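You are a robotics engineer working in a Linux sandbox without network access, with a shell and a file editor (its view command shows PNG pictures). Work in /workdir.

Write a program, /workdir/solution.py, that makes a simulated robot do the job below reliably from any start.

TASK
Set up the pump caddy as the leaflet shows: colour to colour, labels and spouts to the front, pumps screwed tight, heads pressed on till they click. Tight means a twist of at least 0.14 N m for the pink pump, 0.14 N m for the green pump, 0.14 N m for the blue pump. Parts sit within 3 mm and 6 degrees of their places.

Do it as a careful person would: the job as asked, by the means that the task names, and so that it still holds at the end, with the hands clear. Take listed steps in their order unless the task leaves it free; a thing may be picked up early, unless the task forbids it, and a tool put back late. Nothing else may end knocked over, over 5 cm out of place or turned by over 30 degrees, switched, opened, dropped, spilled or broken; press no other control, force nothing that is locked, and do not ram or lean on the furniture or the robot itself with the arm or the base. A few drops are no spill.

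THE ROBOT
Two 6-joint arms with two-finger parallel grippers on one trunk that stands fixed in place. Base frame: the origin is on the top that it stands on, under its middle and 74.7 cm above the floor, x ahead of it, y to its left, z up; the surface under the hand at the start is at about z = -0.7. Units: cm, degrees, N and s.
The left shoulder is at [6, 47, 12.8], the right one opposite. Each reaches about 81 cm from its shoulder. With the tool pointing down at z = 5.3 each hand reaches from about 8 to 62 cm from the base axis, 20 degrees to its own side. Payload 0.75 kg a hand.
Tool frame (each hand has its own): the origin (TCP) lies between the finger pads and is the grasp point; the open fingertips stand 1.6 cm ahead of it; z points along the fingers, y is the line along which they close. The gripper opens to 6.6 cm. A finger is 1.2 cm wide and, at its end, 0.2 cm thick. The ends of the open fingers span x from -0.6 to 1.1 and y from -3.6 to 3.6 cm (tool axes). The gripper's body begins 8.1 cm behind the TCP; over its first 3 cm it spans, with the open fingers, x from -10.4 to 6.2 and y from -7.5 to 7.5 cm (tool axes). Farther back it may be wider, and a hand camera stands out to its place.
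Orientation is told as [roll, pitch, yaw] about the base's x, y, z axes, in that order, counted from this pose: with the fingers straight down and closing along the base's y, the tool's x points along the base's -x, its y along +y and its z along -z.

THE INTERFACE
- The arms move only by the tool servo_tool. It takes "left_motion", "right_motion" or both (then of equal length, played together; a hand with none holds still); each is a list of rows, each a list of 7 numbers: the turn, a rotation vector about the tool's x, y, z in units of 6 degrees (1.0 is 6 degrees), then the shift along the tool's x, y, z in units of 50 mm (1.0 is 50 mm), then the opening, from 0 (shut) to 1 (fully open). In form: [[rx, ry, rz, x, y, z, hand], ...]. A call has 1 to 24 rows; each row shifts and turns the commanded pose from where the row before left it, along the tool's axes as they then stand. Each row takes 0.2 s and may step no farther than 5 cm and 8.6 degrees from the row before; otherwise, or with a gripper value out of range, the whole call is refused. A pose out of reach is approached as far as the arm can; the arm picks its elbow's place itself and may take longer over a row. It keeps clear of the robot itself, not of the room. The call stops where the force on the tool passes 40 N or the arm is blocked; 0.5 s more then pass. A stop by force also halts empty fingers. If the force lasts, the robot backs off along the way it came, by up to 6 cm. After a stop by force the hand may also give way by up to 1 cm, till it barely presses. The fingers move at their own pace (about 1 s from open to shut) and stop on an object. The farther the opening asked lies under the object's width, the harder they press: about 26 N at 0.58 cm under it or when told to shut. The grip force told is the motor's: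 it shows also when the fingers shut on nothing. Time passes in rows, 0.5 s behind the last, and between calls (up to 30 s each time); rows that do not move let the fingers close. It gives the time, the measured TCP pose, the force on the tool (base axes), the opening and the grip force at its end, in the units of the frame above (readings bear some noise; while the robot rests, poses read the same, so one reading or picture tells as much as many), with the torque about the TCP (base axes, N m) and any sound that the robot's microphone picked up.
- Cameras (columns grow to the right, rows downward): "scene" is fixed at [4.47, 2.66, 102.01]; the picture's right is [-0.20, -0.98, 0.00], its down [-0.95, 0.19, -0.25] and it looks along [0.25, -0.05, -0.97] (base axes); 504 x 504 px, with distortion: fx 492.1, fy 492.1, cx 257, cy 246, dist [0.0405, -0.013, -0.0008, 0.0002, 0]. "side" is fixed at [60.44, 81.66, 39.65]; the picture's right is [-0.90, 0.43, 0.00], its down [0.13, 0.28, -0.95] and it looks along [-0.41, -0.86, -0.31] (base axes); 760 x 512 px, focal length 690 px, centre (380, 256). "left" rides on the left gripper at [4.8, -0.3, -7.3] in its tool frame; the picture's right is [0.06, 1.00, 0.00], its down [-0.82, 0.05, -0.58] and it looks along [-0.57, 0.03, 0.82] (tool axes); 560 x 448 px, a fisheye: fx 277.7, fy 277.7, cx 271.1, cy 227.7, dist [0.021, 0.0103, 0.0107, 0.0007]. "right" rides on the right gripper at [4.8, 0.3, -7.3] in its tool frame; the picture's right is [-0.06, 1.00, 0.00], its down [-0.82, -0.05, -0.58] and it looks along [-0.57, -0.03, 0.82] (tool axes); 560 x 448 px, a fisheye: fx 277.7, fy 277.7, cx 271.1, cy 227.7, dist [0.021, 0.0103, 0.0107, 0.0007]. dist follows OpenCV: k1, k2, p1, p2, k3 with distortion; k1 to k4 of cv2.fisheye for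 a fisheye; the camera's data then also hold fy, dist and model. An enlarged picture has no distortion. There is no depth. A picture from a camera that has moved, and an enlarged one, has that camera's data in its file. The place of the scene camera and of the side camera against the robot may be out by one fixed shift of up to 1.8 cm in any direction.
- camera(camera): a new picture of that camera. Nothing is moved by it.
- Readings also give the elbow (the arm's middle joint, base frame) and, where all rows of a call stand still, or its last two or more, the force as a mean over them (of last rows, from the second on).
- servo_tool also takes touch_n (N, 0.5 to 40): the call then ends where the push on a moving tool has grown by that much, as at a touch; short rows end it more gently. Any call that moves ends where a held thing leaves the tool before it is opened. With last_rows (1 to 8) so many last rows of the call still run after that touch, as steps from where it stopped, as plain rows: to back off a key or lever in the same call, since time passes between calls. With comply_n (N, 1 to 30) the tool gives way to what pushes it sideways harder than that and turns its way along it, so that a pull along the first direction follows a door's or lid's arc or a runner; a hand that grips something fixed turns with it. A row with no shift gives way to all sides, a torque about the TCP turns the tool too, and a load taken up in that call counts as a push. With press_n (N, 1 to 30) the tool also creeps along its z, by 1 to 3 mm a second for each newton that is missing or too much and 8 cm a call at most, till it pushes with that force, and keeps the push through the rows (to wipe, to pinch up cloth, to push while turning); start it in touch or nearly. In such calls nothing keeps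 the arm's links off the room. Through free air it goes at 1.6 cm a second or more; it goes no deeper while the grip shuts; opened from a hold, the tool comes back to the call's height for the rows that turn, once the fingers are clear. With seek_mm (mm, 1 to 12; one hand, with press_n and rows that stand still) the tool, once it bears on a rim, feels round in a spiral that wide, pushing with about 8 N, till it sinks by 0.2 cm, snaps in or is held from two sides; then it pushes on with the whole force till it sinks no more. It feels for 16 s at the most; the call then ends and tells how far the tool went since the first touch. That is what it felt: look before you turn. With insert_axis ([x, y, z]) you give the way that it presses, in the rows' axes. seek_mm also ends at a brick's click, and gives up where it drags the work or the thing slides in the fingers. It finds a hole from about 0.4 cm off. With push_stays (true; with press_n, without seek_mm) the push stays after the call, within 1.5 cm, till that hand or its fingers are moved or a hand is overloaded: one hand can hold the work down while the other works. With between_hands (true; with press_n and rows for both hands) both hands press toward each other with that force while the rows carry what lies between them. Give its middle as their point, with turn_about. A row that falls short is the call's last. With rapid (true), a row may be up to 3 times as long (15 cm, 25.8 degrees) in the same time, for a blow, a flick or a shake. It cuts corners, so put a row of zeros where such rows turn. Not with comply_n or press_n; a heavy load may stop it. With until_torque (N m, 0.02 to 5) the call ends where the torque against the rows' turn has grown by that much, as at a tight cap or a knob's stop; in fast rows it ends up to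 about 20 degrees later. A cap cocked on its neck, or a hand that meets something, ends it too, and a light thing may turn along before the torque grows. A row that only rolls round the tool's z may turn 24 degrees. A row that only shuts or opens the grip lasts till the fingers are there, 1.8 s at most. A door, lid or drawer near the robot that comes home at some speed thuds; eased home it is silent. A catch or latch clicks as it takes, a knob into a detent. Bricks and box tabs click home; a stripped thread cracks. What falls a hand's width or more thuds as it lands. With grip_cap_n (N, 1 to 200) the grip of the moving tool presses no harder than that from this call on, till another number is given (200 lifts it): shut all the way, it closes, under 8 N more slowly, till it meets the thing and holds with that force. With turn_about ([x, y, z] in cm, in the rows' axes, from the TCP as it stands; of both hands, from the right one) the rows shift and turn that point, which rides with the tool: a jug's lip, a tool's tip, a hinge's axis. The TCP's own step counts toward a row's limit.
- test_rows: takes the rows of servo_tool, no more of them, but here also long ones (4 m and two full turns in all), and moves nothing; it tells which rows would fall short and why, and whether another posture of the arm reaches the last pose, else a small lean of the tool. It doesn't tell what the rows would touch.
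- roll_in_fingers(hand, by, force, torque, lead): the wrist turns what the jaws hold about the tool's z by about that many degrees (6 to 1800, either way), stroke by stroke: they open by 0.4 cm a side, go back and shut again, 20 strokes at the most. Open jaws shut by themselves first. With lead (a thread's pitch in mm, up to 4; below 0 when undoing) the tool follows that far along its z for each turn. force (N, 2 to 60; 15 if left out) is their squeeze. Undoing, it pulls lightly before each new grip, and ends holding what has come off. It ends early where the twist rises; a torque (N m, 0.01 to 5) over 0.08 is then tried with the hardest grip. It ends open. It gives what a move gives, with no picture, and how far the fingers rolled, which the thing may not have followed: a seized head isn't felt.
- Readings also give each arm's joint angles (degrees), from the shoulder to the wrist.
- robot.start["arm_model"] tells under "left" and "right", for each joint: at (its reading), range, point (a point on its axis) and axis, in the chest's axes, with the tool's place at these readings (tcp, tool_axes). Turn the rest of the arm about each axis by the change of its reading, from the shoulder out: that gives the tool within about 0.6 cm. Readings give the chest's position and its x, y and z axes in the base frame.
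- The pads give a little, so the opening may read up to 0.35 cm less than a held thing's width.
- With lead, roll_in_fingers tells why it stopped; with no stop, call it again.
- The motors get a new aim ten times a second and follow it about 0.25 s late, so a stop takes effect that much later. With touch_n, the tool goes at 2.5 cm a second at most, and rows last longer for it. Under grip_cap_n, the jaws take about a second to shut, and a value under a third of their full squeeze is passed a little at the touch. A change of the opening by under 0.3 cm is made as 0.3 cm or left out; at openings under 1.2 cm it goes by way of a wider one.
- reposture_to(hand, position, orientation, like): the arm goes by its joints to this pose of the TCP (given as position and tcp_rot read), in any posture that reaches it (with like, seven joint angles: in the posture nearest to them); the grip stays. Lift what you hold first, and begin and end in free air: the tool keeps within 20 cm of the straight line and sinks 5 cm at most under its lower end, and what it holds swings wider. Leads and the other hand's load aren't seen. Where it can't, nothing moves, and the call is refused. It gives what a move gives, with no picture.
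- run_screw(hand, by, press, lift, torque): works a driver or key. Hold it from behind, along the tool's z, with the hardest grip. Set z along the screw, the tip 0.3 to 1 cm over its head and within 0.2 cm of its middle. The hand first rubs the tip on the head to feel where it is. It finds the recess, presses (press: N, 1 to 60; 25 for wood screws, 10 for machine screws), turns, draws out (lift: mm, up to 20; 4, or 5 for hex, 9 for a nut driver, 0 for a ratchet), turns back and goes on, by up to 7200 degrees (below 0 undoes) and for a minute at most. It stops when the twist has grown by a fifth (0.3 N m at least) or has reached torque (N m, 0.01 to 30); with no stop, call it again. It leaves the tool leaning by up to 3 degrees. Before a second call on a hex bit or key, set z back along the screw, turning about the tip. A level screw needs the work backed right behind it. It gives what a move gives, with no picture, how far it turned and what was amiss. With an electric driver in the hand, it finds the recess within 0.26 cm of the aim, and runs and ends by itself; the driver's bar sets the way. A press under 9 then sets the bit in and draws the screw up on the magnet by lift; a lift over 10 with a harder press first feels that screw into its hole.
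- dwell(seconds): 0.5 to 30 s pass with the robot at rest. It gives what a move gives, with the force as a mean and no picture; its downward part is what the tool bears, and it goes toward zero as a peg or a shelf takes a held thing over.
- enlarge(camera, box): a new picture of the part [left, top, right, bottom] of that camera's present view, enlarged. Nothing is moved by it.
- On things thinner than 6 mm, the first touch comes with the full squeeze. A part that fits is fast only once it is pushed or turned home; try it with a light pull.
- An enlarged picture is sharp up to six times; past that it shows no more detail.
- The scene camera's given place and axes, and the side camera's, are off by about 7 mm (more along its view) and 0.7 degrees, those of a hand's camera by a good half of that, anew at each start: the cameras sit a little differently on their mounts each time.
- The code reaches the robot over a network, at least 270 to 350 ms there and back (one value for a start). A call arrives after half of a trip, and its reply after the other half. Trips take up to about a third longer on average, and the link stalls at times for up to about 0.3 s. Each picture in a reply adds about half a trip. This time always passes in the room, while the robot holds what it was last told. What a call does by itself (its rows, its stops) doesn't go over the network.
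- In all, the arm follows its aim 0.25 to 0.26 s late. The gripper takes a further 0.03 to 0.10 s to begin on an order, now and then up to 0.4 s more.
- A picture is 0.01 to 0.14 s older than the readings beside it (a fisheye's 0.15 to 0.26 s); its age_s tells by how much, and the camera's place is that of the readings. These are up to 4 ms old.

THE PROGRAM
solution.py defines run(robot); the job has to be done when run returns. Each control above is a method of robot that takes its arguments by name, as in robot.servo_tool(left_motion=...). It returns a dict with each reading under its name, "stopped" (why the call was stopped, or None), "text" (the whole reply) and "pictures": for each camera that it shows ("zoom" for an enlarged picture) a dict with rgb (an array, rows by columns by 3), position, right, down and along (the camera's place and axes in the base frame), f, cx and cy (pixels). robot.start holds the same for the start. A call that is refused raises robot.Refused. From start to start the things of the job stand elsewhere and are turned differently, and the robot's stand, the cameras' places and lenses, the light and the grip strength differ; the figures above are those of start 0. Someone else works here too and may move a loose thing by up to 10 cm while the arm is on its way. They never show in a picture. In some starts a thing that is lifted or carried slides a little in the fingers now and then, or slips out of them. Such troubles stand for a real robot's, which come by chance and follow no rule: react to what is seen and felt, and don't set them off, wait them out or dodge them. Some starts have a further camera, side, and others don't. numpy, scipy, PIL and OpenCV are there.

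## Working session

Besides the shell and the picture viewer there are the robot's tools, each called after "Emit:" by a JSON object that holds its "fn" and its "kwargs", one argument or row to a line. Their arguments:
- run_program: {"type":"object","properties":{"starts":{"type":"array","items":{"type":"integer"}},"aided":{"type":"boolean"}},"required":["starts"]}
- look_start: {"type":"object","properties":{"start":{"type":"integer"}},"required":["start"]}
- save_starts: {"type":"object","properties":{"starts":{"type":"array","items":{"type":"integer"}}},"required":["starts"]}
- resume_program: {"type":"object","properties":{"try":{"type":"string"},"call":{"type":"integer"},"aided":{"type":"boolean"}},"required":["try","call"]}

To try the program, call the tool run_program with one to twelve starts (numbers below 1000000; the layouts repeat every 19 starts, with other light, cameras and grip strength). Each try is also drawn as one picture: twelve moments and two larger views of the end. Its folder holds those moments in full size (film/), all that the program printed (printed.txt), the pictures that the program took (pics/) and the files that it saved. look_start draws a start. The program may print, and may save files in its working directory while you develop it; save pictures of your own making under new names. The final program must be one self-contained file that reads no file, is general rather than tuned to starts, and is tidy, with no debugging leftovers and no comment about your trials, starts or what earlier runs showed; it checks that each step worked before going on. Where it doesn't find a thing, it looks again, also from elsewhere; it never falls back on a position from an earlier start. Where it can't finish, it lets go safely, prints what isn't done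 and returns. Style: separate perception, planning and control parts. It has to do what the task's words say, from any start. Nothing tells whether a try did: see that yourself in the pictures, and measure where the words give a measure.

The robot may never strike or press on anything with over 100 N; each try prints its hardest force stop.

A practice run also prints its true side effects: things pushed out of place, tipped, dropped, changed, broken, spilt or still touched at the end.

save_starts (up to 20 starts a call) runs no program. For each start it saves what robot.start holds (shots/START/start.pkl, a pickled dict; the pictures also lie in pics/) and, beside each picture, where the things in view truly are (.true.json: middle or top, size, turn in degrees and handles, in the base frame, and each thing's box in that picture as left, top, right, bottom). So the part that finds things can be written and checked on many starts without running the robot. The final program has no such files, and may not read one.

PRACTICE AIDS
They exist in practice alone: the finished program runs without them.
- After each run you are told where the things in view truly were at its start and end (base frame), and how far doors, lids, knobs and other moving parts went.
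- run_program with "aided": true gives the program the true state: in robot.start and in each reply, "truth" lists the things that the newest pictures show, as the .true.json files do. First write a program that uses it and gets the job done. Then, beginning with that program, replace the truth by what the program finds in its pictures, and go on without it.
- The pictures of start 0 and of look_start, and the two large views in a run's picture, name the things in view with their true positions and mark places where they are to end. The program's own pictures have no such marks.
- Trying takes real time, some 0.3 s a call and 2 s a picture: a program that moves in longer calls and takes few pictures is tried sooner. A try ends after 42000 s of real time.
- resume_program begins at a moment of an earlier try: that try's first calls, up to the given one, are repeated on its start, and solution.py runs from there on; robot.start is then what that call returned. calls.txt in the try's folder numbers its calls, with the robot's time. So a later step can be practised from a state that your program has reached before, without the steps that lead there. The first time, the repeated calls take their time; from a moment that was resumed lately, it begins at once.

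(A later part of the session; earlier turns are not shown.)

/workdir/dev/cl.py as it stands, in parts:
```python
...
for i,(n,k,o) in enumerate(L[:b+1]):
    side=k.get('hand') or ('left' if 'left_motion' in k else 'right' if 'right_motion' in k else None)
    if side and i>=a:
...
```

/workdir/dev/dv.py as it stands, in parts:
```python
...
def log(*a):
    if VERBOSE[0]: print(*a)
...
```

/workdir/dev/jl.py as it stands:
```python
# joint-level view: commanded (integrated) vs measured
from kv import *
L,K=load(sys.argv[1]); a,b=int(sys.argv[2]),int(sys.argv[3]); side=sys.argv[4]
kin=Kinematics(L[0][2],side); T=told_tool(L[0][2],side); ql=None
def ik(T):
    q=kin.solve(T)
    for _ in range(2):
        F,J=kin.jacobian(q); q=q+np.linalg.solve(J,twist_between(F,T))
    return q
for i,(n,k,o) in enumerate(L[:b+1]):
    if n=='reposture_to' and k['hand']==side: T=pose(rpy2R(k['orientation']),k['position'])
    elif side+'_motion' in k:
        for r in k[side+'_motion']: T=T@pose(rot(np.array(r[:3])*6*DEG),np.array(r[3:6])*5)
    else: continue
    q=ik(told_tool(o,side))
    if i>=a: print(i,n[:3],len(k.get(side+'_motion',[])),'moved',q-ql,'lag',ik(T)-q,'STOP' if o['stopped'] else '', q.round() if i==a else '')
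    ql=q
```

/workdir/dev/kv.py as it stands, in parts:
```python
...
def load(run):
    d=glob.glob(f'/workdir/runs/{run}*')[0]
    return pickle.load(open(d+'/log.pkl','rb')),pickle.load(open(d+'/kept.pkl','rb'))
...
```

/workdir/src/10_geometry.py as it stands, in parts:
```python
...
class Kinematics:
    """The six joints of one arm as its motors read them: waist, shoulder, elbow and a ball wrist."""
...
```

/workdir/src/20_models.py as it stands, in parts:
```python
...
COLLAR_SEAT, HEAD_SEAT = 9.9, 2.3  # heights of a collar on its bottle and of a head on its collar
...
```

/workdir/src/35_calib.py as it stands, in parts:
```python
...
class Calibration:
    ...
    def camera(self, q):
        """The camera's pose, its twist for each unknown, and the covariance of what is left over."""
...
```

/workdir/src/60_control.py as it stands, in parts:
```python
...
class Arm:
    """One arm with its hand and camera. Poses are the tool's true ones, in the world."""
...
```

```bash
cd /workdir && cat > solution.py <<'EOF'
import numpy as np
np.set_printoptions(precision=2,suppress=True,linewidth=190)
def run(robot):
    f=open('log.txt','w')
    def truth():
        o=robot.camera(camera='right'); print('truth',[(t['name'][:9],t['centre'],t['yaw'],t['tilt']) for t in o['truth'] if t['name'] in('pink pump','pump caddy','pink shampoo bottle')],file=f,flush=True)
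    def go(rows,**k):
        o=robot.servo_tool(right_motion=rows,**k); return o
    done=False
    for stroke in range(3):
        go([[0,0,0,0,0,0,4.8/6.6]])
        go([[0,0,-4,0,0,0,4.8/6.6]]*11+[[0,0,0,0,0,0,4.8/6.6]])
        o=go([[0,0,0,0,0,0,0]],grip_cap_n=200); j0=o['right_joint angles'][6]; turned=0; step=12
        while turned<264:
            o=go([[0,0,step/6,0,0,0.2*step/360/5,0],[0,0,0,0,0,0,0]]); turned+=step
            tw=o['right_wrist_torque'][2]
            print(turned,'lag %.1f'%(turned+j0-o['right_joint angles'][6]),'tw',tw,o['right_position'],o['right_contact_force'],o['right_width'],o.get('heard',''),o['stopped'] or '',file=f,flush=True)
            if abs(tw)>0.13:
                step=3; truth()
            if abs(tw)>0.6 or o.get('heard'): done=True; break
        truth()
        if done: break
    o=go([[0,0,0,0,0,0,4.8/6.6]]); truth()
EOF
```

```text
(no output)
```

Emit:
{"fn": "resume_program", "kwargs": {
  "try": "013_start13",
  "call": 319,
  "aided": true
}}

```text
start 13: the program ran to its end; ended at 595 s after 32 calls; force stops 0; side effects: none; picture: runs/014_start13/film.png
truly, at the start (base frame, cm): pink shampoo bottle middle [12.4, 13.8, 4.7], turned -119.0 degrees; green conditioner bottle middle [39.8, 17.0, 5.6], turned -2.0 degrees; blue body wash bottle middle [35.8, 8.9, 5.6], turned -44.0 degrees; drip trough middle [36.9, -14.9, 1.4], turned -86.0 degrees; pink pump middle [14.9, -32.9, 6.6], turned -104.0 degrees; pink pump head middle [22.2, -26.5, 1.5], turned -104.0 degrees; green pump middle [28.4, -36.4, 6.6], turned -104.0 degrees; green pump head middle [15.4, -24.8, 1.5], turned -104.0 degrees; blue pump middle [21.7, -34.7, 6.6], turned -104.0 degrees; blue pump head middle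 [29.0, -28.2, 1.5], turned -104.0 degrees; blue coupling middle [32.9, 38.0, 1.2], turned -112.0 degrees; pink coupling middle [42.0, 35.8, 1.2], turned -112.0 degrees; dosing pump middle [57.1, 52.3, 5.8], turned -104.0 degrees; orange coupling middle [36.0, 31.1, 1.2], turned -112.0 degrees; green coupling middle [26.9, 33.4, 1.2], turned -112.0 degrees; inlet block middle [53.0, 30.7, 4.3], turned -104.0 degrees
truly, at the end (base frame, cm): pink shampoo bottle middle [28.3, -2.6, 6.4], turned -106.0 degrees; green conditioner bottle middle [26.5, -9.5, 6.4], turned -104.0 degrees; blue body wash bottle middle [24.8, -16.4, 6.4], turned -104.0 degrees; drip trough middle [20.7, -8.0, 4.0], turned -105.0 degrees; pink pump middle [28.3, -2.6, 8.2], turned -67.0 degrees; pink pump head middle [22.2, -26.5, 1.5], turned -104.0 degrees; green pump middle [28.5, -36.3, 6.6], turned -104.0 degrees; green pump head middle [15.4, -24.8, 1.5], turned -104.0 degrees; blue pump middle [21.7, -34.6, 6.6], turned -104.0 degrees; blue pump head middle [29.0, -28.2, 1.5], turned -104.0 degrees; pump caddy middle [24.0, -8.9, 2.2], turned -104.0 degrees; caddy work board middle [39.5, -12.8, 4.1], turned -104.0 degrees; caddy leaflet middle [57.4, -11.1, 13.6], turned -104.0 degrees; blue coupling middle [32.9, 38.0, 1.2], turned -112.0 degrees; green coupling middle [26.9, 33.4, 1.2], turned -112.0 degrees; pink coupling middle [42.0, 35.8, 1.2], turned -112.0 degrees
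```

```bash
cd /workdir && cat runs/014_start13/log.txt | cut -c1-190
```

```text
12 lag 0.9 tw 0.13 [28.13, -1.83, 12.56] [3.9, 8.5, 7.2] 3.04  
24 lag 1.5 tw 0.26 [28.14, -1.87, 12.54] [0.6, 1.6, -0.7] 3.04  
truth [('pink sham', [28.3, -2.6, 6.4], -107.0, 0), ('pink pump', [28.3, -2.6, 8.2], -58.0, 0), ('pump cadd', [24.0, -8.9, 2.2], -104.0, 0)]
27 lag 1.4 tw 0.26 [28.14, -1.88, 12.54] [2.6, 3.8, 2.0] 3.04  
truth [('pink sham', [28.3, -2.6, 6.4], -107.0, 0), ('pink pump', [28.3, -2.6, 8.2], -61.0, 0), ('pump cadd', [24.0, -8.9, 2.2], -104.0, 0)]
30 lag 1.5 tw 0.29 [28.13, -1.9, 12.55] [1.0, 0.2, 0.3] 3.04  
truth [('pink sham', [28.3, -2.6, 6.4], -107.0, 0), ('pink pump', [28.3, -2.6, 8.2], -63.0, 0), ('pump cadd', [24.0, -8.9, 2.2], -104.0, 0)]
33 lag 1.4 tw 0.26 [28.13, -1.91, 12.54] [0.6, 1.9, 0.1] 3.04  
truth [('pink sham', [28.3, -2.6, 6.4], -107.0, 0), ('pink pump', [28.3, -2.6, 8.2], -66.0, 0), ('pump cadd', [24.0, -8.9, 2.2], -104.0, 0)]
36 lag 1.3 tw 0.31 [28.15, -1.93, 12.54] [3.5, 3.7, 0.9] 3.04  
truth [('pink sham', [28.3, -2.6, 6.4], -107.0, 0), ('pink pump', [28.3, -2.6, 8.2], -68.0, 0), ('pump cadd', [24.0, -8.9, 2.2], -104.0, 0)]
39 lag 1.2 tw 0.23 [28.21, -1.95, 12.54] [4.0, 6.6, 6.6] 3.04  
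truth [('pink sham', [28.3, -2.6, 6.4], -107.0, 0), ('pink pump', [28.3, -2.6, 8.2], -68.0, 0), ('pump cadd', [24.0, -8.9, 2.2], -104.0, 0)]
42 lag 1.6 tw 0.37 [28.29, -2.02, 12.55] [5.6, 8.1, 7.2] 3.04  
truth [('pink sham', [28.3, -2.6, 6.4], -107.0, 0), ('pink pump', [28.3, -2.6, 8.2], -68.0, 0), ('pump cadd', [24.0, -8.9, 2.2], -104.0, 0)]
45 lag 1.1 tw 0.12 [28.37, -2.07, 12.54] [4.0, 5.9, 7.3] 3.01  
48 lag 1.5 tw 0.29 [28.41, -2.12, 12.53] [1.9, -0.3, 4.9] 2.98  
truth [('pink sham', [28.3, -2.6, 6.4], -107.0, 0), ('pink pump', [28.3, -2.6, 8.2], -68.0, 0), ('pump cadd', [24.0, -8.9, 2.2], -104.0, 0)]
51 lag 0.7 tw 0.11 [28.45, -2.2, 12.54] [1.8, -1.6, 5.4] 2.91  
54 lag 0.9 tw 0.1 [28.5, -2.24, 12.54] [-0.9, -5.4, 2.5] 2.85  
57 lag 1.4 tw 0.17 [28.5, -2.33, 12.53] [-0.7, -7.0, 2.0] 2.82  
truth [('pink sham', [28.3, -2.5, 6.4], -106.0, 0), ('pink pump', [28.3, -2.5, 8.2], -67.0, 0), ('pump cadd', [24.0, -8.9, 2.2], -104.0, 0)]
60 lag 1.1 tw 0.21 [28.51, -2.28, 12.58] [3.6, 1.3, 6.0] 2.78  
truth [('pink sham', [28.3, -2.4, 6.5], -105.0, 1), ('pink pump', [28.2, -2.4, 8.3], -66.0, 1), ('pump cadd', [24.0, -8.9, 2.2], -104.0, 0)]
63 lag 2.7 tw 0.64 [28.51, -2.31, 12.58] [-0.4, -7.4, 0.8] 2.78  
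truth [('pink sham', [28.3, -2.5, 6.5], -106.0, 1), ('pink pump', [28.3, -2.4, 8.3], -67.0, 1), ('pump cadd', [24.0, -8.9, 2.2], -104.0, 0)]
truth [('pink sham', [28.3, -2.5, 6.5], -106.0, 1), ('pink pump', [28.3, -2.4, 8.3], -67.0, 1), ('pump cadd', [24.0, -8.9, 2.2], -104.0, 0)]
truth [('pink sham', [28.3, -2.6, 6.4], -106.0, 0), ('pink pump', [28.3, -2.6, 8.2], -67.0, 0), ('pump cadd', [24.0, -8.9, 2.2], -104.0, 0)]
```

```bash
cd /workdir
for r in 011_start11 012_start2 012_start13 013_start2 013_start13 014_start13; do echo $r; ls -l --time-style=+%T runs/$r | awk '{print $6,$7}' | tr '\n' ' '; ls -l --time-style=+%T runs/$r/pics | awk '{print $6}' | sort | sed -n '2p;$p' | tr '\n' ' '; echo; done; nproc; du -sh runs
```

```text
011_start11
  00:00:00 calls.txt 04:47:25 film 00:00:00 film.png 04:47:06 kept.pkl 04:47:06 log.pkl 04:47:06 log.txt 04:47:03 pics 04:47:06 printed.txt 04:42:44 solution.py 00:00:00 00:00:00 
012_start2
  00:00:00 calls.txt 05:09:29 film 00:00:00 film.png 05:09:06 kept.pkl 05:09:06 log.pkl 05:09:06 log.txt 05:09:06 pics 05:09:06 printed.txt 04:57:06 solution.py 00:00:00 00:00:00 
012_start13
  00:00:00 calls.txt 05:06:03 film 00:00:00 film.png 05:05:43 kept.pkl 05:05:43 log.pkl 05:05:43 log.txt 05:05:42 pics 05:05:43 printed.txt 04:57:06 solution.py 00:00:00 00:00:00 
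013_start2
  00:00:00 calls.txt 05:38:56 film 00:00:00 film.png 05:38:33 kept.pkl 05:38:33 log.pkl 05:38:29 log.txt 05:38:33 pics 05:11:58 printed.txt 05:11:58 solution.py 00:00:00 00:00:00 
013_start13
  00:00:00 calls.txt 05:38:54 film 00:00:00 film.png 05:38:32 kept.pkl 05:38:32 log.pkl 05:38:29 log.txt 05:38:32 pics 05:11:58 printed.txt 05:11:58 solution.py 00:00:00 00:00:00 
014_start13
  00:00:00 calls.txt 05:54:46 film 00:00:00 film.png 05:54:34 log.txt 05:54:34 pics 05:42:55 printed.txt 05:42:55 solution.py 00:00:00 00:00:00 
2
1.2G	runs
```

```bash
cd /workdir && cat runs/013_start2/log.txt runs/013_start13/log.txt | grep settled | awk '{print $3}' | sort | uniq -c | tr '\n' ' '; echo; grep -E "settled 5" runs/013_start2/log.txt runs/013_start13/log.txt | cut -c1-120; cd dev; python3 - <<'EOF'
from kv import *
import subprocess
for run in ('013_start13','013_start2'):
    lines=[l for l in open(f'../runs/{run}/log.txt') if 'settled 5' in l][:2]
    L,K=load(run)
    for l in lines:
        c=int(l[1:l.index(']')]); side='left' if 'left_motion' in L[c][1] else 'right'
        print(subprocess.run(['python3','jl.py',run,str(c-5),str(c),side],capture_output=True,text=True).stdout)
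EOF
```

```text
     38 0      18 1       5 2       7 3       3 4       7 5 
runs/013_start2/log.txt:[70] settled 5 [ 0.15  0.02 -0.23 -0.11 -0.48  0.16]
runs/013_start2/log.txt:[199] settled 5 [ 0.04  0.12  0.03  0.15  0.18 -0.21]
runs/013_start2/log.txt:[617] settled 5 [-0.07 -0.07 -0.05 -0.01  0.11  0.24]
runs/013_start13/log.txt:[127] settled 5 [ 0.04  0.03 -0.14  0.39 -0.58  0.07]
runs/013_start13/log.txt:[193] settled 5 [-0.02  0.15 -0.03  0.22  0.14 -0.14]
runs/013_start13/log.txt:[357] settled 5 [-0.07  0.02 -0.04 -0.05  0.08 -0.03]
runs/013_start13/log.txt:[624] settled 5 [ 0.04  0.06  0.02 -0.19 -0.49 -0.09]
122 ser 3 moved [ 0.03  0.78  0.36  0.18 -0.64  0.12] lag [-0.44 -0.86  0.51  0.66 -0.48 -0.70]  [ 64.00  37.00  61.00  20.00  62.00 -48.00]
123 ser 3 moved [-0.17  0.04 -1.12  0.22  1.12 -0.01] lag [-0.33 -3.81  0.29  0.43 -0.45 -0.69]  
124 ser 3 moved [ 0.01  0.02 -0.07 -0.14  0.07 -0.00] lag [-0.16 -2.29  0.72 -0.04 -0.44 -0.32]  
125 ser 3 moved [-0.01 -0.01  0.03  0.01 -0.02 -0.03] lag [-0.14 -2.28  0.78  0.17 -0.42 -0.07]  
126 ser 3 moved [-0.01 -0.04  0.04 -0.14  0.01  0.41] lag [-0.13 -2.24  0.81  0.32 -0.43 -0.44]  
127 ser 3 moved [ 0.11  0.02 -0.06 -0.10  0.24  0.07] lag [-0.04 -2.27  0.95  0.59 -0.69 -0.92]  

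188 ser 7 moved [  0.02  -1.24  11.99   0.01 -10.85   0.10] lag [-0.24 -2.37 -0.00  0.10 -0.42 -0.13]  [65.00 30.00 62.00 -1.00 88.00  2.00]
189 ser 3 moved [-0.16  0.04 -0.04 -0.01 -0.60 -0.15] lag [-0.13 -1.25 -0.54 -0.01  0.18  0.01]  
190 ser 3 moved [-0.01  0.05 -0.11  0.22  0.65 -0.03] lag [ 0.09 -1.30 -0.41 -0.15 -0.02 -0.02]  
191 ser 3 moved [-0.00 -0.00  0.01  0.00 -0.01 -0.30] lag [ 0.07 -1.29 -0.43 -0.18 -0.34  0.25]  
192 ser 3 moved [ 0.00  0.00 -0.00 -0.00  0.00  0.20] lag [ 0.07 -1.30 -0.43 -0.25 -0.40  0.54]  
193 ser 3 moved [ 0.00  0.00  0.00  0.00  0.00  0.00] lag [ 0.07 -1.30 -0.43 -0.30 -0.44  0.60]  

65 ser 3 moved [-0.05 -0.92  3.15 -0.39 -4.09  0.20] lag [-0.25 -2.02  0.02 -0.29 -0.19  0.16]  [ 65.00  20.00  93.00  -4.00  66.00 -22.00]
66 ser 3 moved [-0.01  0.00 -0.00 -0.11 -0.02  0.44] lag [-0.28 -0.17  0.17 -0.22 -0.00 -0.22]  
67 ser 3 moved [ 0.04 -0.00  0.20 -0.07 -0.32  0.09] lag [-0.33 -0.09  0.07 -0.07  0.32 -0.46]  
68 ser 3 moved [ 0.00  0.00  0.00  0.00  0.00  0.00] lag [-0.35 -0.04  0.18 -0.17  0.42 -0.60]  
69 ser 3 moved [-0.04  0.02 -0.03  0.11  0.04 -0.19] lag [-0.33 -0.01  0.28 -0.30  0.43 -0.52]  
70 ser 3 moved [ 0.00  0.01  0.01 -0.00 -0.02  0.00] lag [-0.35  0.03  0.34 -0.32  0.49 -0.61]  

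194 ser 3 moved [-0.05 -0.38  2.65  0.06 -1.96 -0.02] lag [-0.22 -2.70  0.22  0.18 -0.35 -0.26]  [ 62.00  33.00  44.00  -1.00  90.00 -10.00]
195 ser 3 moved [ 0.01 -0.02 -0.39 -0.02  0.51 -0.01] lag [-0.01 -2.72 -0.01  0.18 -0.43 -0.31]  
196 ser 3 moved [ 0.01  0.01  0.01  0.05 -0.53 -0.26] lag [-0.02 -1.63 -0.27  0.15  0.02 -0.10]  
197 ser 3 moved [ 0.00  0.00  0.00  0.00  0.00  0.00] lag [-0.02 -1.66 -0.27  0.11  0.18  0.25]  
198 ser 3 moved [ 0.01 -0.00 -0.20 -0.04  0.62  0.27] lag [-0.03 -1.66 -0.11  0.15 -0.29  0.02]  
199 ser 3 moved [ 0.01 -0.10  0.18  0.22 -0.26 -0.37] lag [-0.03 -1.52 -0.17 -0.08 -0.12  0.00]  
```

```bash
cd /workdir
cat src/60_control.py | sed -n '38,200p'; grep -n "depth\|COLLAR_SEAT\|HEAD_SEAT" src/2*.py
```

```text
def told_tool(reply, side):
    turn = Rotation.from_euler("xyz", reply[side + "_tcp_rot"], degrees=True).as_matrix()
    return pose(turn @ FINGERS_DOWN, reply[side + "_position"])


class Arm:
    """One arm with its hand and camera. Poses are the tool's true ones, in the world."""

    ROW_SHIFT, ROW_TURN, ROWS = 4.8, 8.3 * DEG, 24
    COARSENESS = [1.5, 4.0, 2.0, 0.7, 0.7, 0.3]  # how loath each joint is to be used for a small correction

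    def __init__(self, robot, side):
        self.robot, self.side = robot, side
        self.kinematics = Kinematics(robot.start, side)
        self.told_mount = inverse(told_tool(robot.start, side)) @ Picture(robot.start["pictures"][side]).told
        self.calibration = Calibration(self.kinematics, np.eye(4), self.told_mount)
        self.friction = Friction()
        self.aim = told_tool(robot.start, side)  # where the motors are told to put the tool, in the base frame
        self.aim_known = False
        self.opening = FULL_OPENING
        self.correction = np.eye(4)  # from the calibrated pose to the one that the last picture showed
        self.held, self.hold = None, None  # the part in the fingers and its pose in the tool's frame
        self.read(robot.start)

    def read(self, reply):
        self.reply = reply
        q = np.array(reply[self.side + "_joint angles"])[Kinematics.JOINTS]
        self.q = self.kinematics.refine(q, told_tool(reply, self.side))
        self.width = reply[self.side + "_width"]
        self.force = self.calibration.base[:3, :3] @ reply[self.side + "_contact_force"]
        return reply["stopped"] if "stopped" in reply else None

    def tool_at(self, q):
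        return self.correction @ self.calibration.tool(q)

    @property
    def tool(self):
        return self.tool_at(self.q)

    @property
    def load(self):
        """The pose of the held part."""
        return self.tool @ self.hold

    @property
    def shoulder(self):
        return apply(self.calibration.base, self.kinematics.shoulder)

    def solve(self, target):
        return self.calibration.solve(inverse(self.correction) @ target)

    def reset_aim(self):
        """Makes the motors' aim known again; to be done in free air."""
        turn = Rotation.from_matrix(self.aim[:3, :3] @ FINGERS_DOWN).as_euler("xyz", degrees=True)
        try:
            self.read(self.robot.reposture_to(hand=self.side, position=self.aim[:3, 3].tolist(), orientation=turn.tolist()))
            self.aim_known = True
        except self.robot.Refused:
            pass

    def send(self, aims, **options):
        """Plays aims of the tool in the base frame, one a row where they are near enough. Tells why it stopped."""
        steps, last = [], self.aim
        for end in aims:
            twist = twist_between(last, end)
            count = math.ceil(max(np.linalg.norm(twist[:3]) / self.ROW_SHIFT,
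                                  np.linalg.norm(twist[3:]) / self.ROW_TURN, 1e-6))
            steps += [nudged(last, twist * (k + 1) / count) for k in range(count)]
            last = end
        for first in range(0, len(steps), self.ROWS):
            batch = [self.aim] + steps[first:first + self.ROWS]
            moves = [inverse(a) @ b for a, b in zip(batch, batch[1:])]
            rows = [[*(rot_vector(T[:3, :3]) / (6 * DEG)).tolist(), *(T[:3, 3] / 5).tolist(),
                     float(self.opening / FULL_OPENING)] for T in moves]
            stopped = self.read(self.robot.servo_tool(**{self.side + "_motion": rows}, **options))
            self.aim = batch[-1]
            if stopped:
                self.aim, self.aim_known = self.kinematics.forward(self.q), False
                return stopped
        return None

    def lead(self, q, ways):
        return self.friction.lead(ways, self.kinematics.torques(q, self.held.mass if self.held else 0.0))

    def follow(self, path, free=True, **options):
        """Leads the joints along a path, one posture a row, each ahead by what its friction takes."""
        aims, ways, turned_at, start = [], np.zeros(6), self.q.copy(), self.q
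        for q in path:
            moved = q - turned_at
            ways = np.where(abs(moved) > 0.06, np.sign(moved), ways)
            turned_at = np.where((abs(moved) > 0.06) | (moved * ways > 0), q, turned_at)
            aims.append(q + self.lead(q, ways))
        stopped = self.send([self.kinematics.forward(q) for q in aims + aims[-1:] * 2], **options)
        if free and not stopped:
            torques = self.kinematics.torques(self.q, self.held.mass if self.held else 0.0)
            self.friction.learn(ways, torques, aims[-1] - self.q, abs(self.q - start).max())
        return stopped

    def travel(self, route):
        """Moves the joints evenly from posture to posture, easing off at each."""
        if not self.aim_known:
            self.reset_aim()
        path, last, pace = [], self.q, 0.7 if self.held else 0.95
        for q in route:
            shift, turn = stride(self, last, q)
            rows = max(shift / self.ROW_SHIFT, turn / self.ROW_TURN) / pace
            speeds = np.minimum(np.minimum(np.arange(1, rows + 3), np.arange(1, rows + 3)[::-1]), 2.5)
            path += [last + (q - last) * share for share in np.cumsum(speeds) / speeds.sum()]
            last = q
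        stopped = self.follow(path)
        if stopped:
            raise Trouble(f"the {self.side} arm was stopped on its way: {stopped}")

    def straight(self, target, step):
        """Postures that lead the tool straight to the target, `step` apart."""
        start = self.tool
        twist = twist_between(start, target)
        count = math.ceil(max(np.linalg.norm(twist[:3]), 15 * np.linalg.norm(twist[3:]), 1e-6) / step)
        path = [self.solve(nudged(start, twist * (k + 1) / count)) for k in range(count)]
        if any(q is None or np.any(q < self.kinematics.limits[:, 0]) or np.any(q > self.kinematics.limits[:, 1])
               for q in path) or abs(np.diff([self.q] + path, axis=0)).max() > 25:
            raise Trouble(f"the {self.side} arm cannot reach there")
        return path

    def move(self, target, step=1.2):
        stopped = self.follow(self.straight(target, step))
        if stopped:
            raise Trouble(f"the {self.side} hand was stopped: {stopped}")

    def push(self, target, step=0.5):
        """Moves straight towards a target that the tool may not get to. Gives by how much it fell short."""
        way = unit(target[:3, 3] - self.tool[:3, 3])
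        stopped = self.follow(self.straight(target, step), free=False)
        log("push left", fmt(twist_between(self.tool, target)), "F", self.force, "w", self.width, (stopped or "")[:80], self.reply.get("sound", ""))
        return way @ (target[:3, 3] - self.tool[:3, 3])

    def settle(self, target, point=(0, 0, 0), shift=0.06, turn=0.7 * DEG, tries=5):
        """Corrects the last small error as it shows at a point of the tool's frame, best with the finest joints."""
        allowed = np.r_[shift, shift, 4 * shift, turn, turn, turn]
        for n in range(tries + 1):
            tool = self.tool
            onto_point = carrying(tool[:3, 3], apply(tool, point))
            miss = onto_point @ twist_between(tool, target) / allowed
            if abs(miss).max() < 1 or n == tries:
                break
            J = onto_point @ np.kron(np.eye(2), self.calibration.base[:3, :3]) @ self.kinematics.jacobian(self.q)[1]
            J /= allowed[:, None]
            self.follow([self.q + np.linalg.solve(J.T @ J + np.diag(self.COARSENESS) ** 2, J.T @ miss)])
        log("settled", n, fmt(miss * allowed))

    def roll(self, **options):
        """Turns what lies between the fingers, stroke by stroke; the fingers end open."""
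        self.read(self.robot.roll_in_fingers(hand=self.side, **options))
        self.opening = self.width
        self.aim, self.aim_known = self.kinematics.forward(self.q + self.lead(self.q, np.zeros(6))), False
        return self.reply["text"]

    def set_opening(self, opening, **options):
        self.opening = float(np.clip(opening, 0, FULL_OPENING))
        self.send([self.aim], **options)
src/20_models.py:19:COLLAR_SEAT, HEAD_SEAT = 9.9, 2.3  # heights of a collar on its bottle and of a head on its collar
src/20_models.py:102:def oblong(x, y, z, width, depth, radius=0.0):
src/20_models.py:106:              y + sy * (depth / 2 - radius) + radius * np.sin(a + k * math.pi / 2), np.full(len(a), z)]
src/20_models.py:112:    (x, y), (width, depth) = (np.add(low, high) / 2)[:2], np.subtract(high, low)[:2]
src/20_models.py:117:            layers.append(oblong(x, y, z + way * radius * (1 - math.sin(a)), width - 2 * inset, depth - 2 * inset,
src/25_parts.py:26:    depth = 0.0  # how far it must be lifted to come clear of its seat
src/25_parts.py:63:        return 2.0 + (self.depth if np.linalg.norm(place[:2, 3] - self.seat[:2, 3]) < 1.0 else 0.0)
src/25_parts.py:67:    kind, period, turns, depth = "trough", math.pi, (0.0, math.pi), CADDY_SIZE[2] - SLOT_FLOOR
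src/25_parts.py:76:    kind, period, ups, depth, approach = "bottle", math.pi / 2, (Z, Y), CADDY_SIZE[2] - POCKET_FLOOR, 6.5
src/25_parts.py:107:    depth = TUBE_LENGTH + BOTTLE_HEIGHT - COLLAR_SEAT
src/25_parts.py:112:        super().__init__(colour, pump_shape(colour), level_pose(0, 0, COLLAR_SEAT), bottle)
src/25_parts.py:126:    kind, ups, depth, spare, approach = "head", (Z,), STEM_TOP - HEAD_SEAT, 1.2, 4.5
src/25_parts.py:131:        super().__init__(colour, head_shape(colour), level_pose(0, 0, HEAD_SEAT), pump)
```

```bash
cd /workdir && wc -l src/*.py dev/*.py && cat src/00_head.py src/10_geometry.py
```

```text
    32 src/00_head.py
   168 src/10_geometry.py
   217 src/20_models.py
   179 src/25_parts.py
   281 src/30_vision.py
   132 src/32_search.py
    84 src/35_calib.py
   242 src/40_sight.py
   243 src/50_planning.py
   199 src/60_control.py
   265 src/70_task.py
    14 dev/an1.py
    21 dev/an2.py
     3 dev/build.py
    25 dev/cam0.py
    12 dev/cl.py
    19 dev/col.py
    16 dev/drift.py
    26 dev/dv.py
     9 dev/ed.py
    45 dev/exp_calib.py
    18 dev/exp_job.py
    12 dev/exp_park.py
    21 dev/exp_settle.py
    20 dev/exp_shapes.py
    30 dev/exp_sync.py
    37 dev/fr.py
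    17 dev/jl.py
    28 dev/kin0.py
    25 dev/kv.py
    32 dev/lib0.py
    33 dev/plan_test.py
    22 dev/rec.py
    10 dev/rl.py
    31 dev/route_test.py
    48 dev/shapefit.py
    13 dev/sheet.py
    16 dev/t1.py
    26 dev/t10.py
    14 dev/t11.py
     6 dev/t12.py
     6 dev/t13.py
    35 dev/t14.py
     8 dev/t15.py
    35 dev/t16.py
     7 dev/t17.py
    20 dev/t18.py
    10 dev/t19.py
    17 dev/t2.py
    19 dev/t3.py
    22 dev/t4.py
    11 dev/t5.py
    19 dev/t6.py
    14 dev/t7.py
     6 dev/t8.py
    10 dev/t9.py
  2930 total
"""Sets up the pump caddy: drip trough, bottles, pumps and pump heads, in the leaflet's order.

Parts of the program:
  geometry    poses and the arms' kinematics
  models      the shapes of the parts and of the fingers
  perception  pictures, fitting of models to edges, finding the parts, calibration of the arms
  planning    choice of grips, arms and free places
  control     moving an arm precisely in spite of its friction
  task        the steps of the job, each with its check

Lengths are in cm; joint angles are in degrees, other angles in radians unless a name says otherwise.
"""
import collections
import functools
import itertools
import math
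import re

import cv2
import numpy as np
from scipy.linalg import block_diag
from scipy.spatial import ConvexHull
from scipy.spatial.distance import cdist
from scipy.spatial.transform import Rotation

COLOURS = ("pink", "green", "blue")
SIDES = ("left", "right")
DEG = math.pi / 180


class Trouble(Exception):
    """A step did not go as planned."""


# ======================================================================================
# Geometry
# ======================================================================================

X, Y, Z = np.eye(3)
FINGERS_DOWN = np.diag([-1.0, 1.0, -1.0])


def unit(v):
    v = np.asarray(v, float)
    return v / np.maximum(np.linalg.norm(v, axis=-1, keepdims=True), 1e-12)


def rot(vector):
    return cv2.Rodrigues(np.asarray(vector, float).reshape(3, 1))[0]


def rot_vector(matrix):
    return Rotation.from_matrix(matrix).as_rotvec()


def rot_between(start, end):
    """The least turn that takes one direction to another."""
    axis, cosine = np.cross(unit(start), unit(end)), unit(start) @ unit(end)
    return rot((unit(axis) if np.linalg.norm(axis) > 1e-9 else Y) * math.atan2(np.linalg.norm(axis), cosine))


def pose(rotation=None, position=None):
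    T = np.eye(4)
    if rotation is not None:
        T[:3, :3] = rotation
    if position is not None:
        T[:3, 3] = position
    return T


def level_pose(x, y, z, yaw=0.0):
    return pose(rot(Z * yaw), [x, y, z])


def inverse(T):
    return pose(T[:3, :3].T, -T[:3, :3].T @ T[:3, 3])


def apply(T, points):
    return np.asarray(points, float) @ T[:3, :3].T + T[:3, 3]


def shifted(T, shift):
    return pose(T[:3, :3], T[:3, 3] + shift)


def nudged(T, twist):
    """T shifted by twist[:3] and turned about its own origin by twist[3:], both in the outer axes."""
    return pose(rot(twist[3:]) @ T[:3, :3], T[:3, 3] + twist[:3])


def twist_between(start, end):
    return np.r_[end[:3, 3] - start[:3, 3], rot_vector(end[:3, :3] @ start[:3, :3].T)]


def blend(start, end, share):
    return nudged(start, share * twist_between(start, end))


def wrap(angle, period=2 * math.pi):
    return (angle + period / 2) % period - period / 2


def heading(vector):
    return math.atan2(vector[1], vector[0])


def yaw_of(T):
    return heading(T[:3, 0])


def tilt_of(T):
    return math.acos(np.clip(T[2, 2], -1, 1))


def cross_matrix(v):
    return np.array([[0, -v[2], v[1]], [v[2], 0, -v[0]], [-v[1], v[0], 0.0]])


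def spread(shift, turn):
    """Covariance of a pose from standard deviations: cm and degrees, each one value or three."""
    return np.diag(np.r_[np.broadcast_to(shift, 3), np.broadcast_to(turn, 3) * DEG] ** 2)


def carrying(origin, point):
    """The matrix that turns a twist about the origin into the same twist about the point."""
    return np.block([[np.eye(3), -cross_matrix(point - origin)], [np.zeros((3, 3)), np.eye(3)]])


def carried(covariance, origin, point, axes=np.eye(3)):
    """The covariance of a pose at the origin, given in those axes, as it shows at a point that rides with it."""
    M = carrying(origin, point) @ np.kron(np.eye(2), axes)
    return M @ covariance @ M.T


class Kinematics:
    """The six joints of one arm as its motors read them: waist, shoulder, elbow and a ball wrist."""

    JOINTS = [0, 1, 3, 4, 5, 6]

    def __init__(self, start, side):
        model = start["arm_model"][side]
        chest = pose(Rotation.from_matrix(np.array(start["chest axes"]).T).as_matrix(), start["chest position"])
        self.limits = np.array(model["range"])[self.JOINTS]
        self.points = apply(chest, np.array(model["point"])[self.JOINTS])
        self.axes = unit(np.array(model["axis"])[self.JOINTS] @ chest[:3, :3].T)
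        self.tool = chest @ pose(Rotation.from_matrix(np.array(model["tool_axes"]).T).as_matrix(), model["tcp"])
        self.tool, self.points, self.axes = self.chain(-np.array(model["at"])[self.JOINTS])  # all joints at zero
        self.shoulder, elbow, wrist = self.points[[1, 2, 4]]
        self.upper, self.fore = elbow - self.shoulder, wrist - elbow
        self.wrist_in_tool = apply(inverse(self.tool), wrist)
        self.roll = np.eye(6)[5] * np.sign(self.axes[5] @ self.tool[:3, 2])  # the joints' turn that rolls the tool by a degree

    def chain(self, q):
        """The tool's pose, and a point on each joint's axis and that axis."""
        R, t = np.eye(3), np.zeros(3)
        points, axes = np.empty((6, 3)), np.empty((6, 3))
        for i in range(6):
            points[i], axes[i] = R @ self.points[i] + t, R @ self.axes[i]
            turn = rot(axes[i] * (q[i] * DEG))
            R, t = turn @ R, turn @ (t - points[i]) + points[i]
        return pose(R, t) @ self.tool, points, axes

    def forward(self, q):
        return self.chain(q)[0]

    def jacobian(self, q):
        """The tool's pose and its twist for each degree of each joint."""
        T, points, axes = self.chain(q)
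        return T, np.vstack([np.cross(axes, T[:3, 3] - points).T, axes.T]) * DEG

    def torques(self, q, load):
        """About what each joint bears (N m) of the arm's weight and of a load (kg) in the fingers."""
        T, points, axes = self.chain(q)
        weights = ((0.8, points[1:3].mean(0), 2), (0.9, points[[2, 4]].mean(0), 3),
                   (1.0, apply(T, -12 * Z), 6), (load, T[:3, 3], 6))
        return sum(-0.098 * mass * np.cross(axes, middle - points)[:, 2] * (np.arange(6) < bearers)
                   for mass, middle, bearers in weights)

    def solve(self, target):
        """Joint angles for the target, with the elbow up and the wrist bent down; None if it is too far."""
        x, y, z = apply(target, self.wrist_in_tool) - self.shoulder
        upper, fore = np.linalg.norm(self.upper), np.linalg.norm(self.fore)
        cosine = (x * x + y * y + z * z - upper ** 2 - fore ** 2) / (2 * upper * fore)
        if abs(cosine) > 1:
            return None
        bend, lean = math.acos(cosine), math.atan2(self.upper[0], self.upper[2])
        waist = math.atan2(y, x)
        shoulder = math.atan2(math.hypot(x, y), z) - math.atan2(fore * math.sin(bend), upper + fore * cosine) - lean
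        R = rot(-Y * (shoulder + bend + lean)) @ rot(-Z * waist) @ target[:3, :3] @ self.tool[:3, :3].T
        angles = np.array([waist, shoulder, bend + lean, math.atan2(R[1, 2], R[0, 2]),
                           math.acos(np.clip(R[2, 2], -1, 1)), math.atan2(R[2, 1], -R[2, 0])])
        return angles / DEG * np.sign(self.axes[range(6), [2, 1, 1, 2, 1, 2]])

    def refine(self, q, target):
        """The joint angles close to q that give the target exactly."""
        T, J = self.jacobian(q)
        weight = np.r_[[1 / 0.015] * 3, [1 / (0.05 * DEG)] * 3]
        J, miss = J * weight[:, None], twist_between(T, target) * weight
        return q + np.linalg.solve(J.T @ J + np.eye(6) / 0.035 ** 2, J.T @ miss)
```

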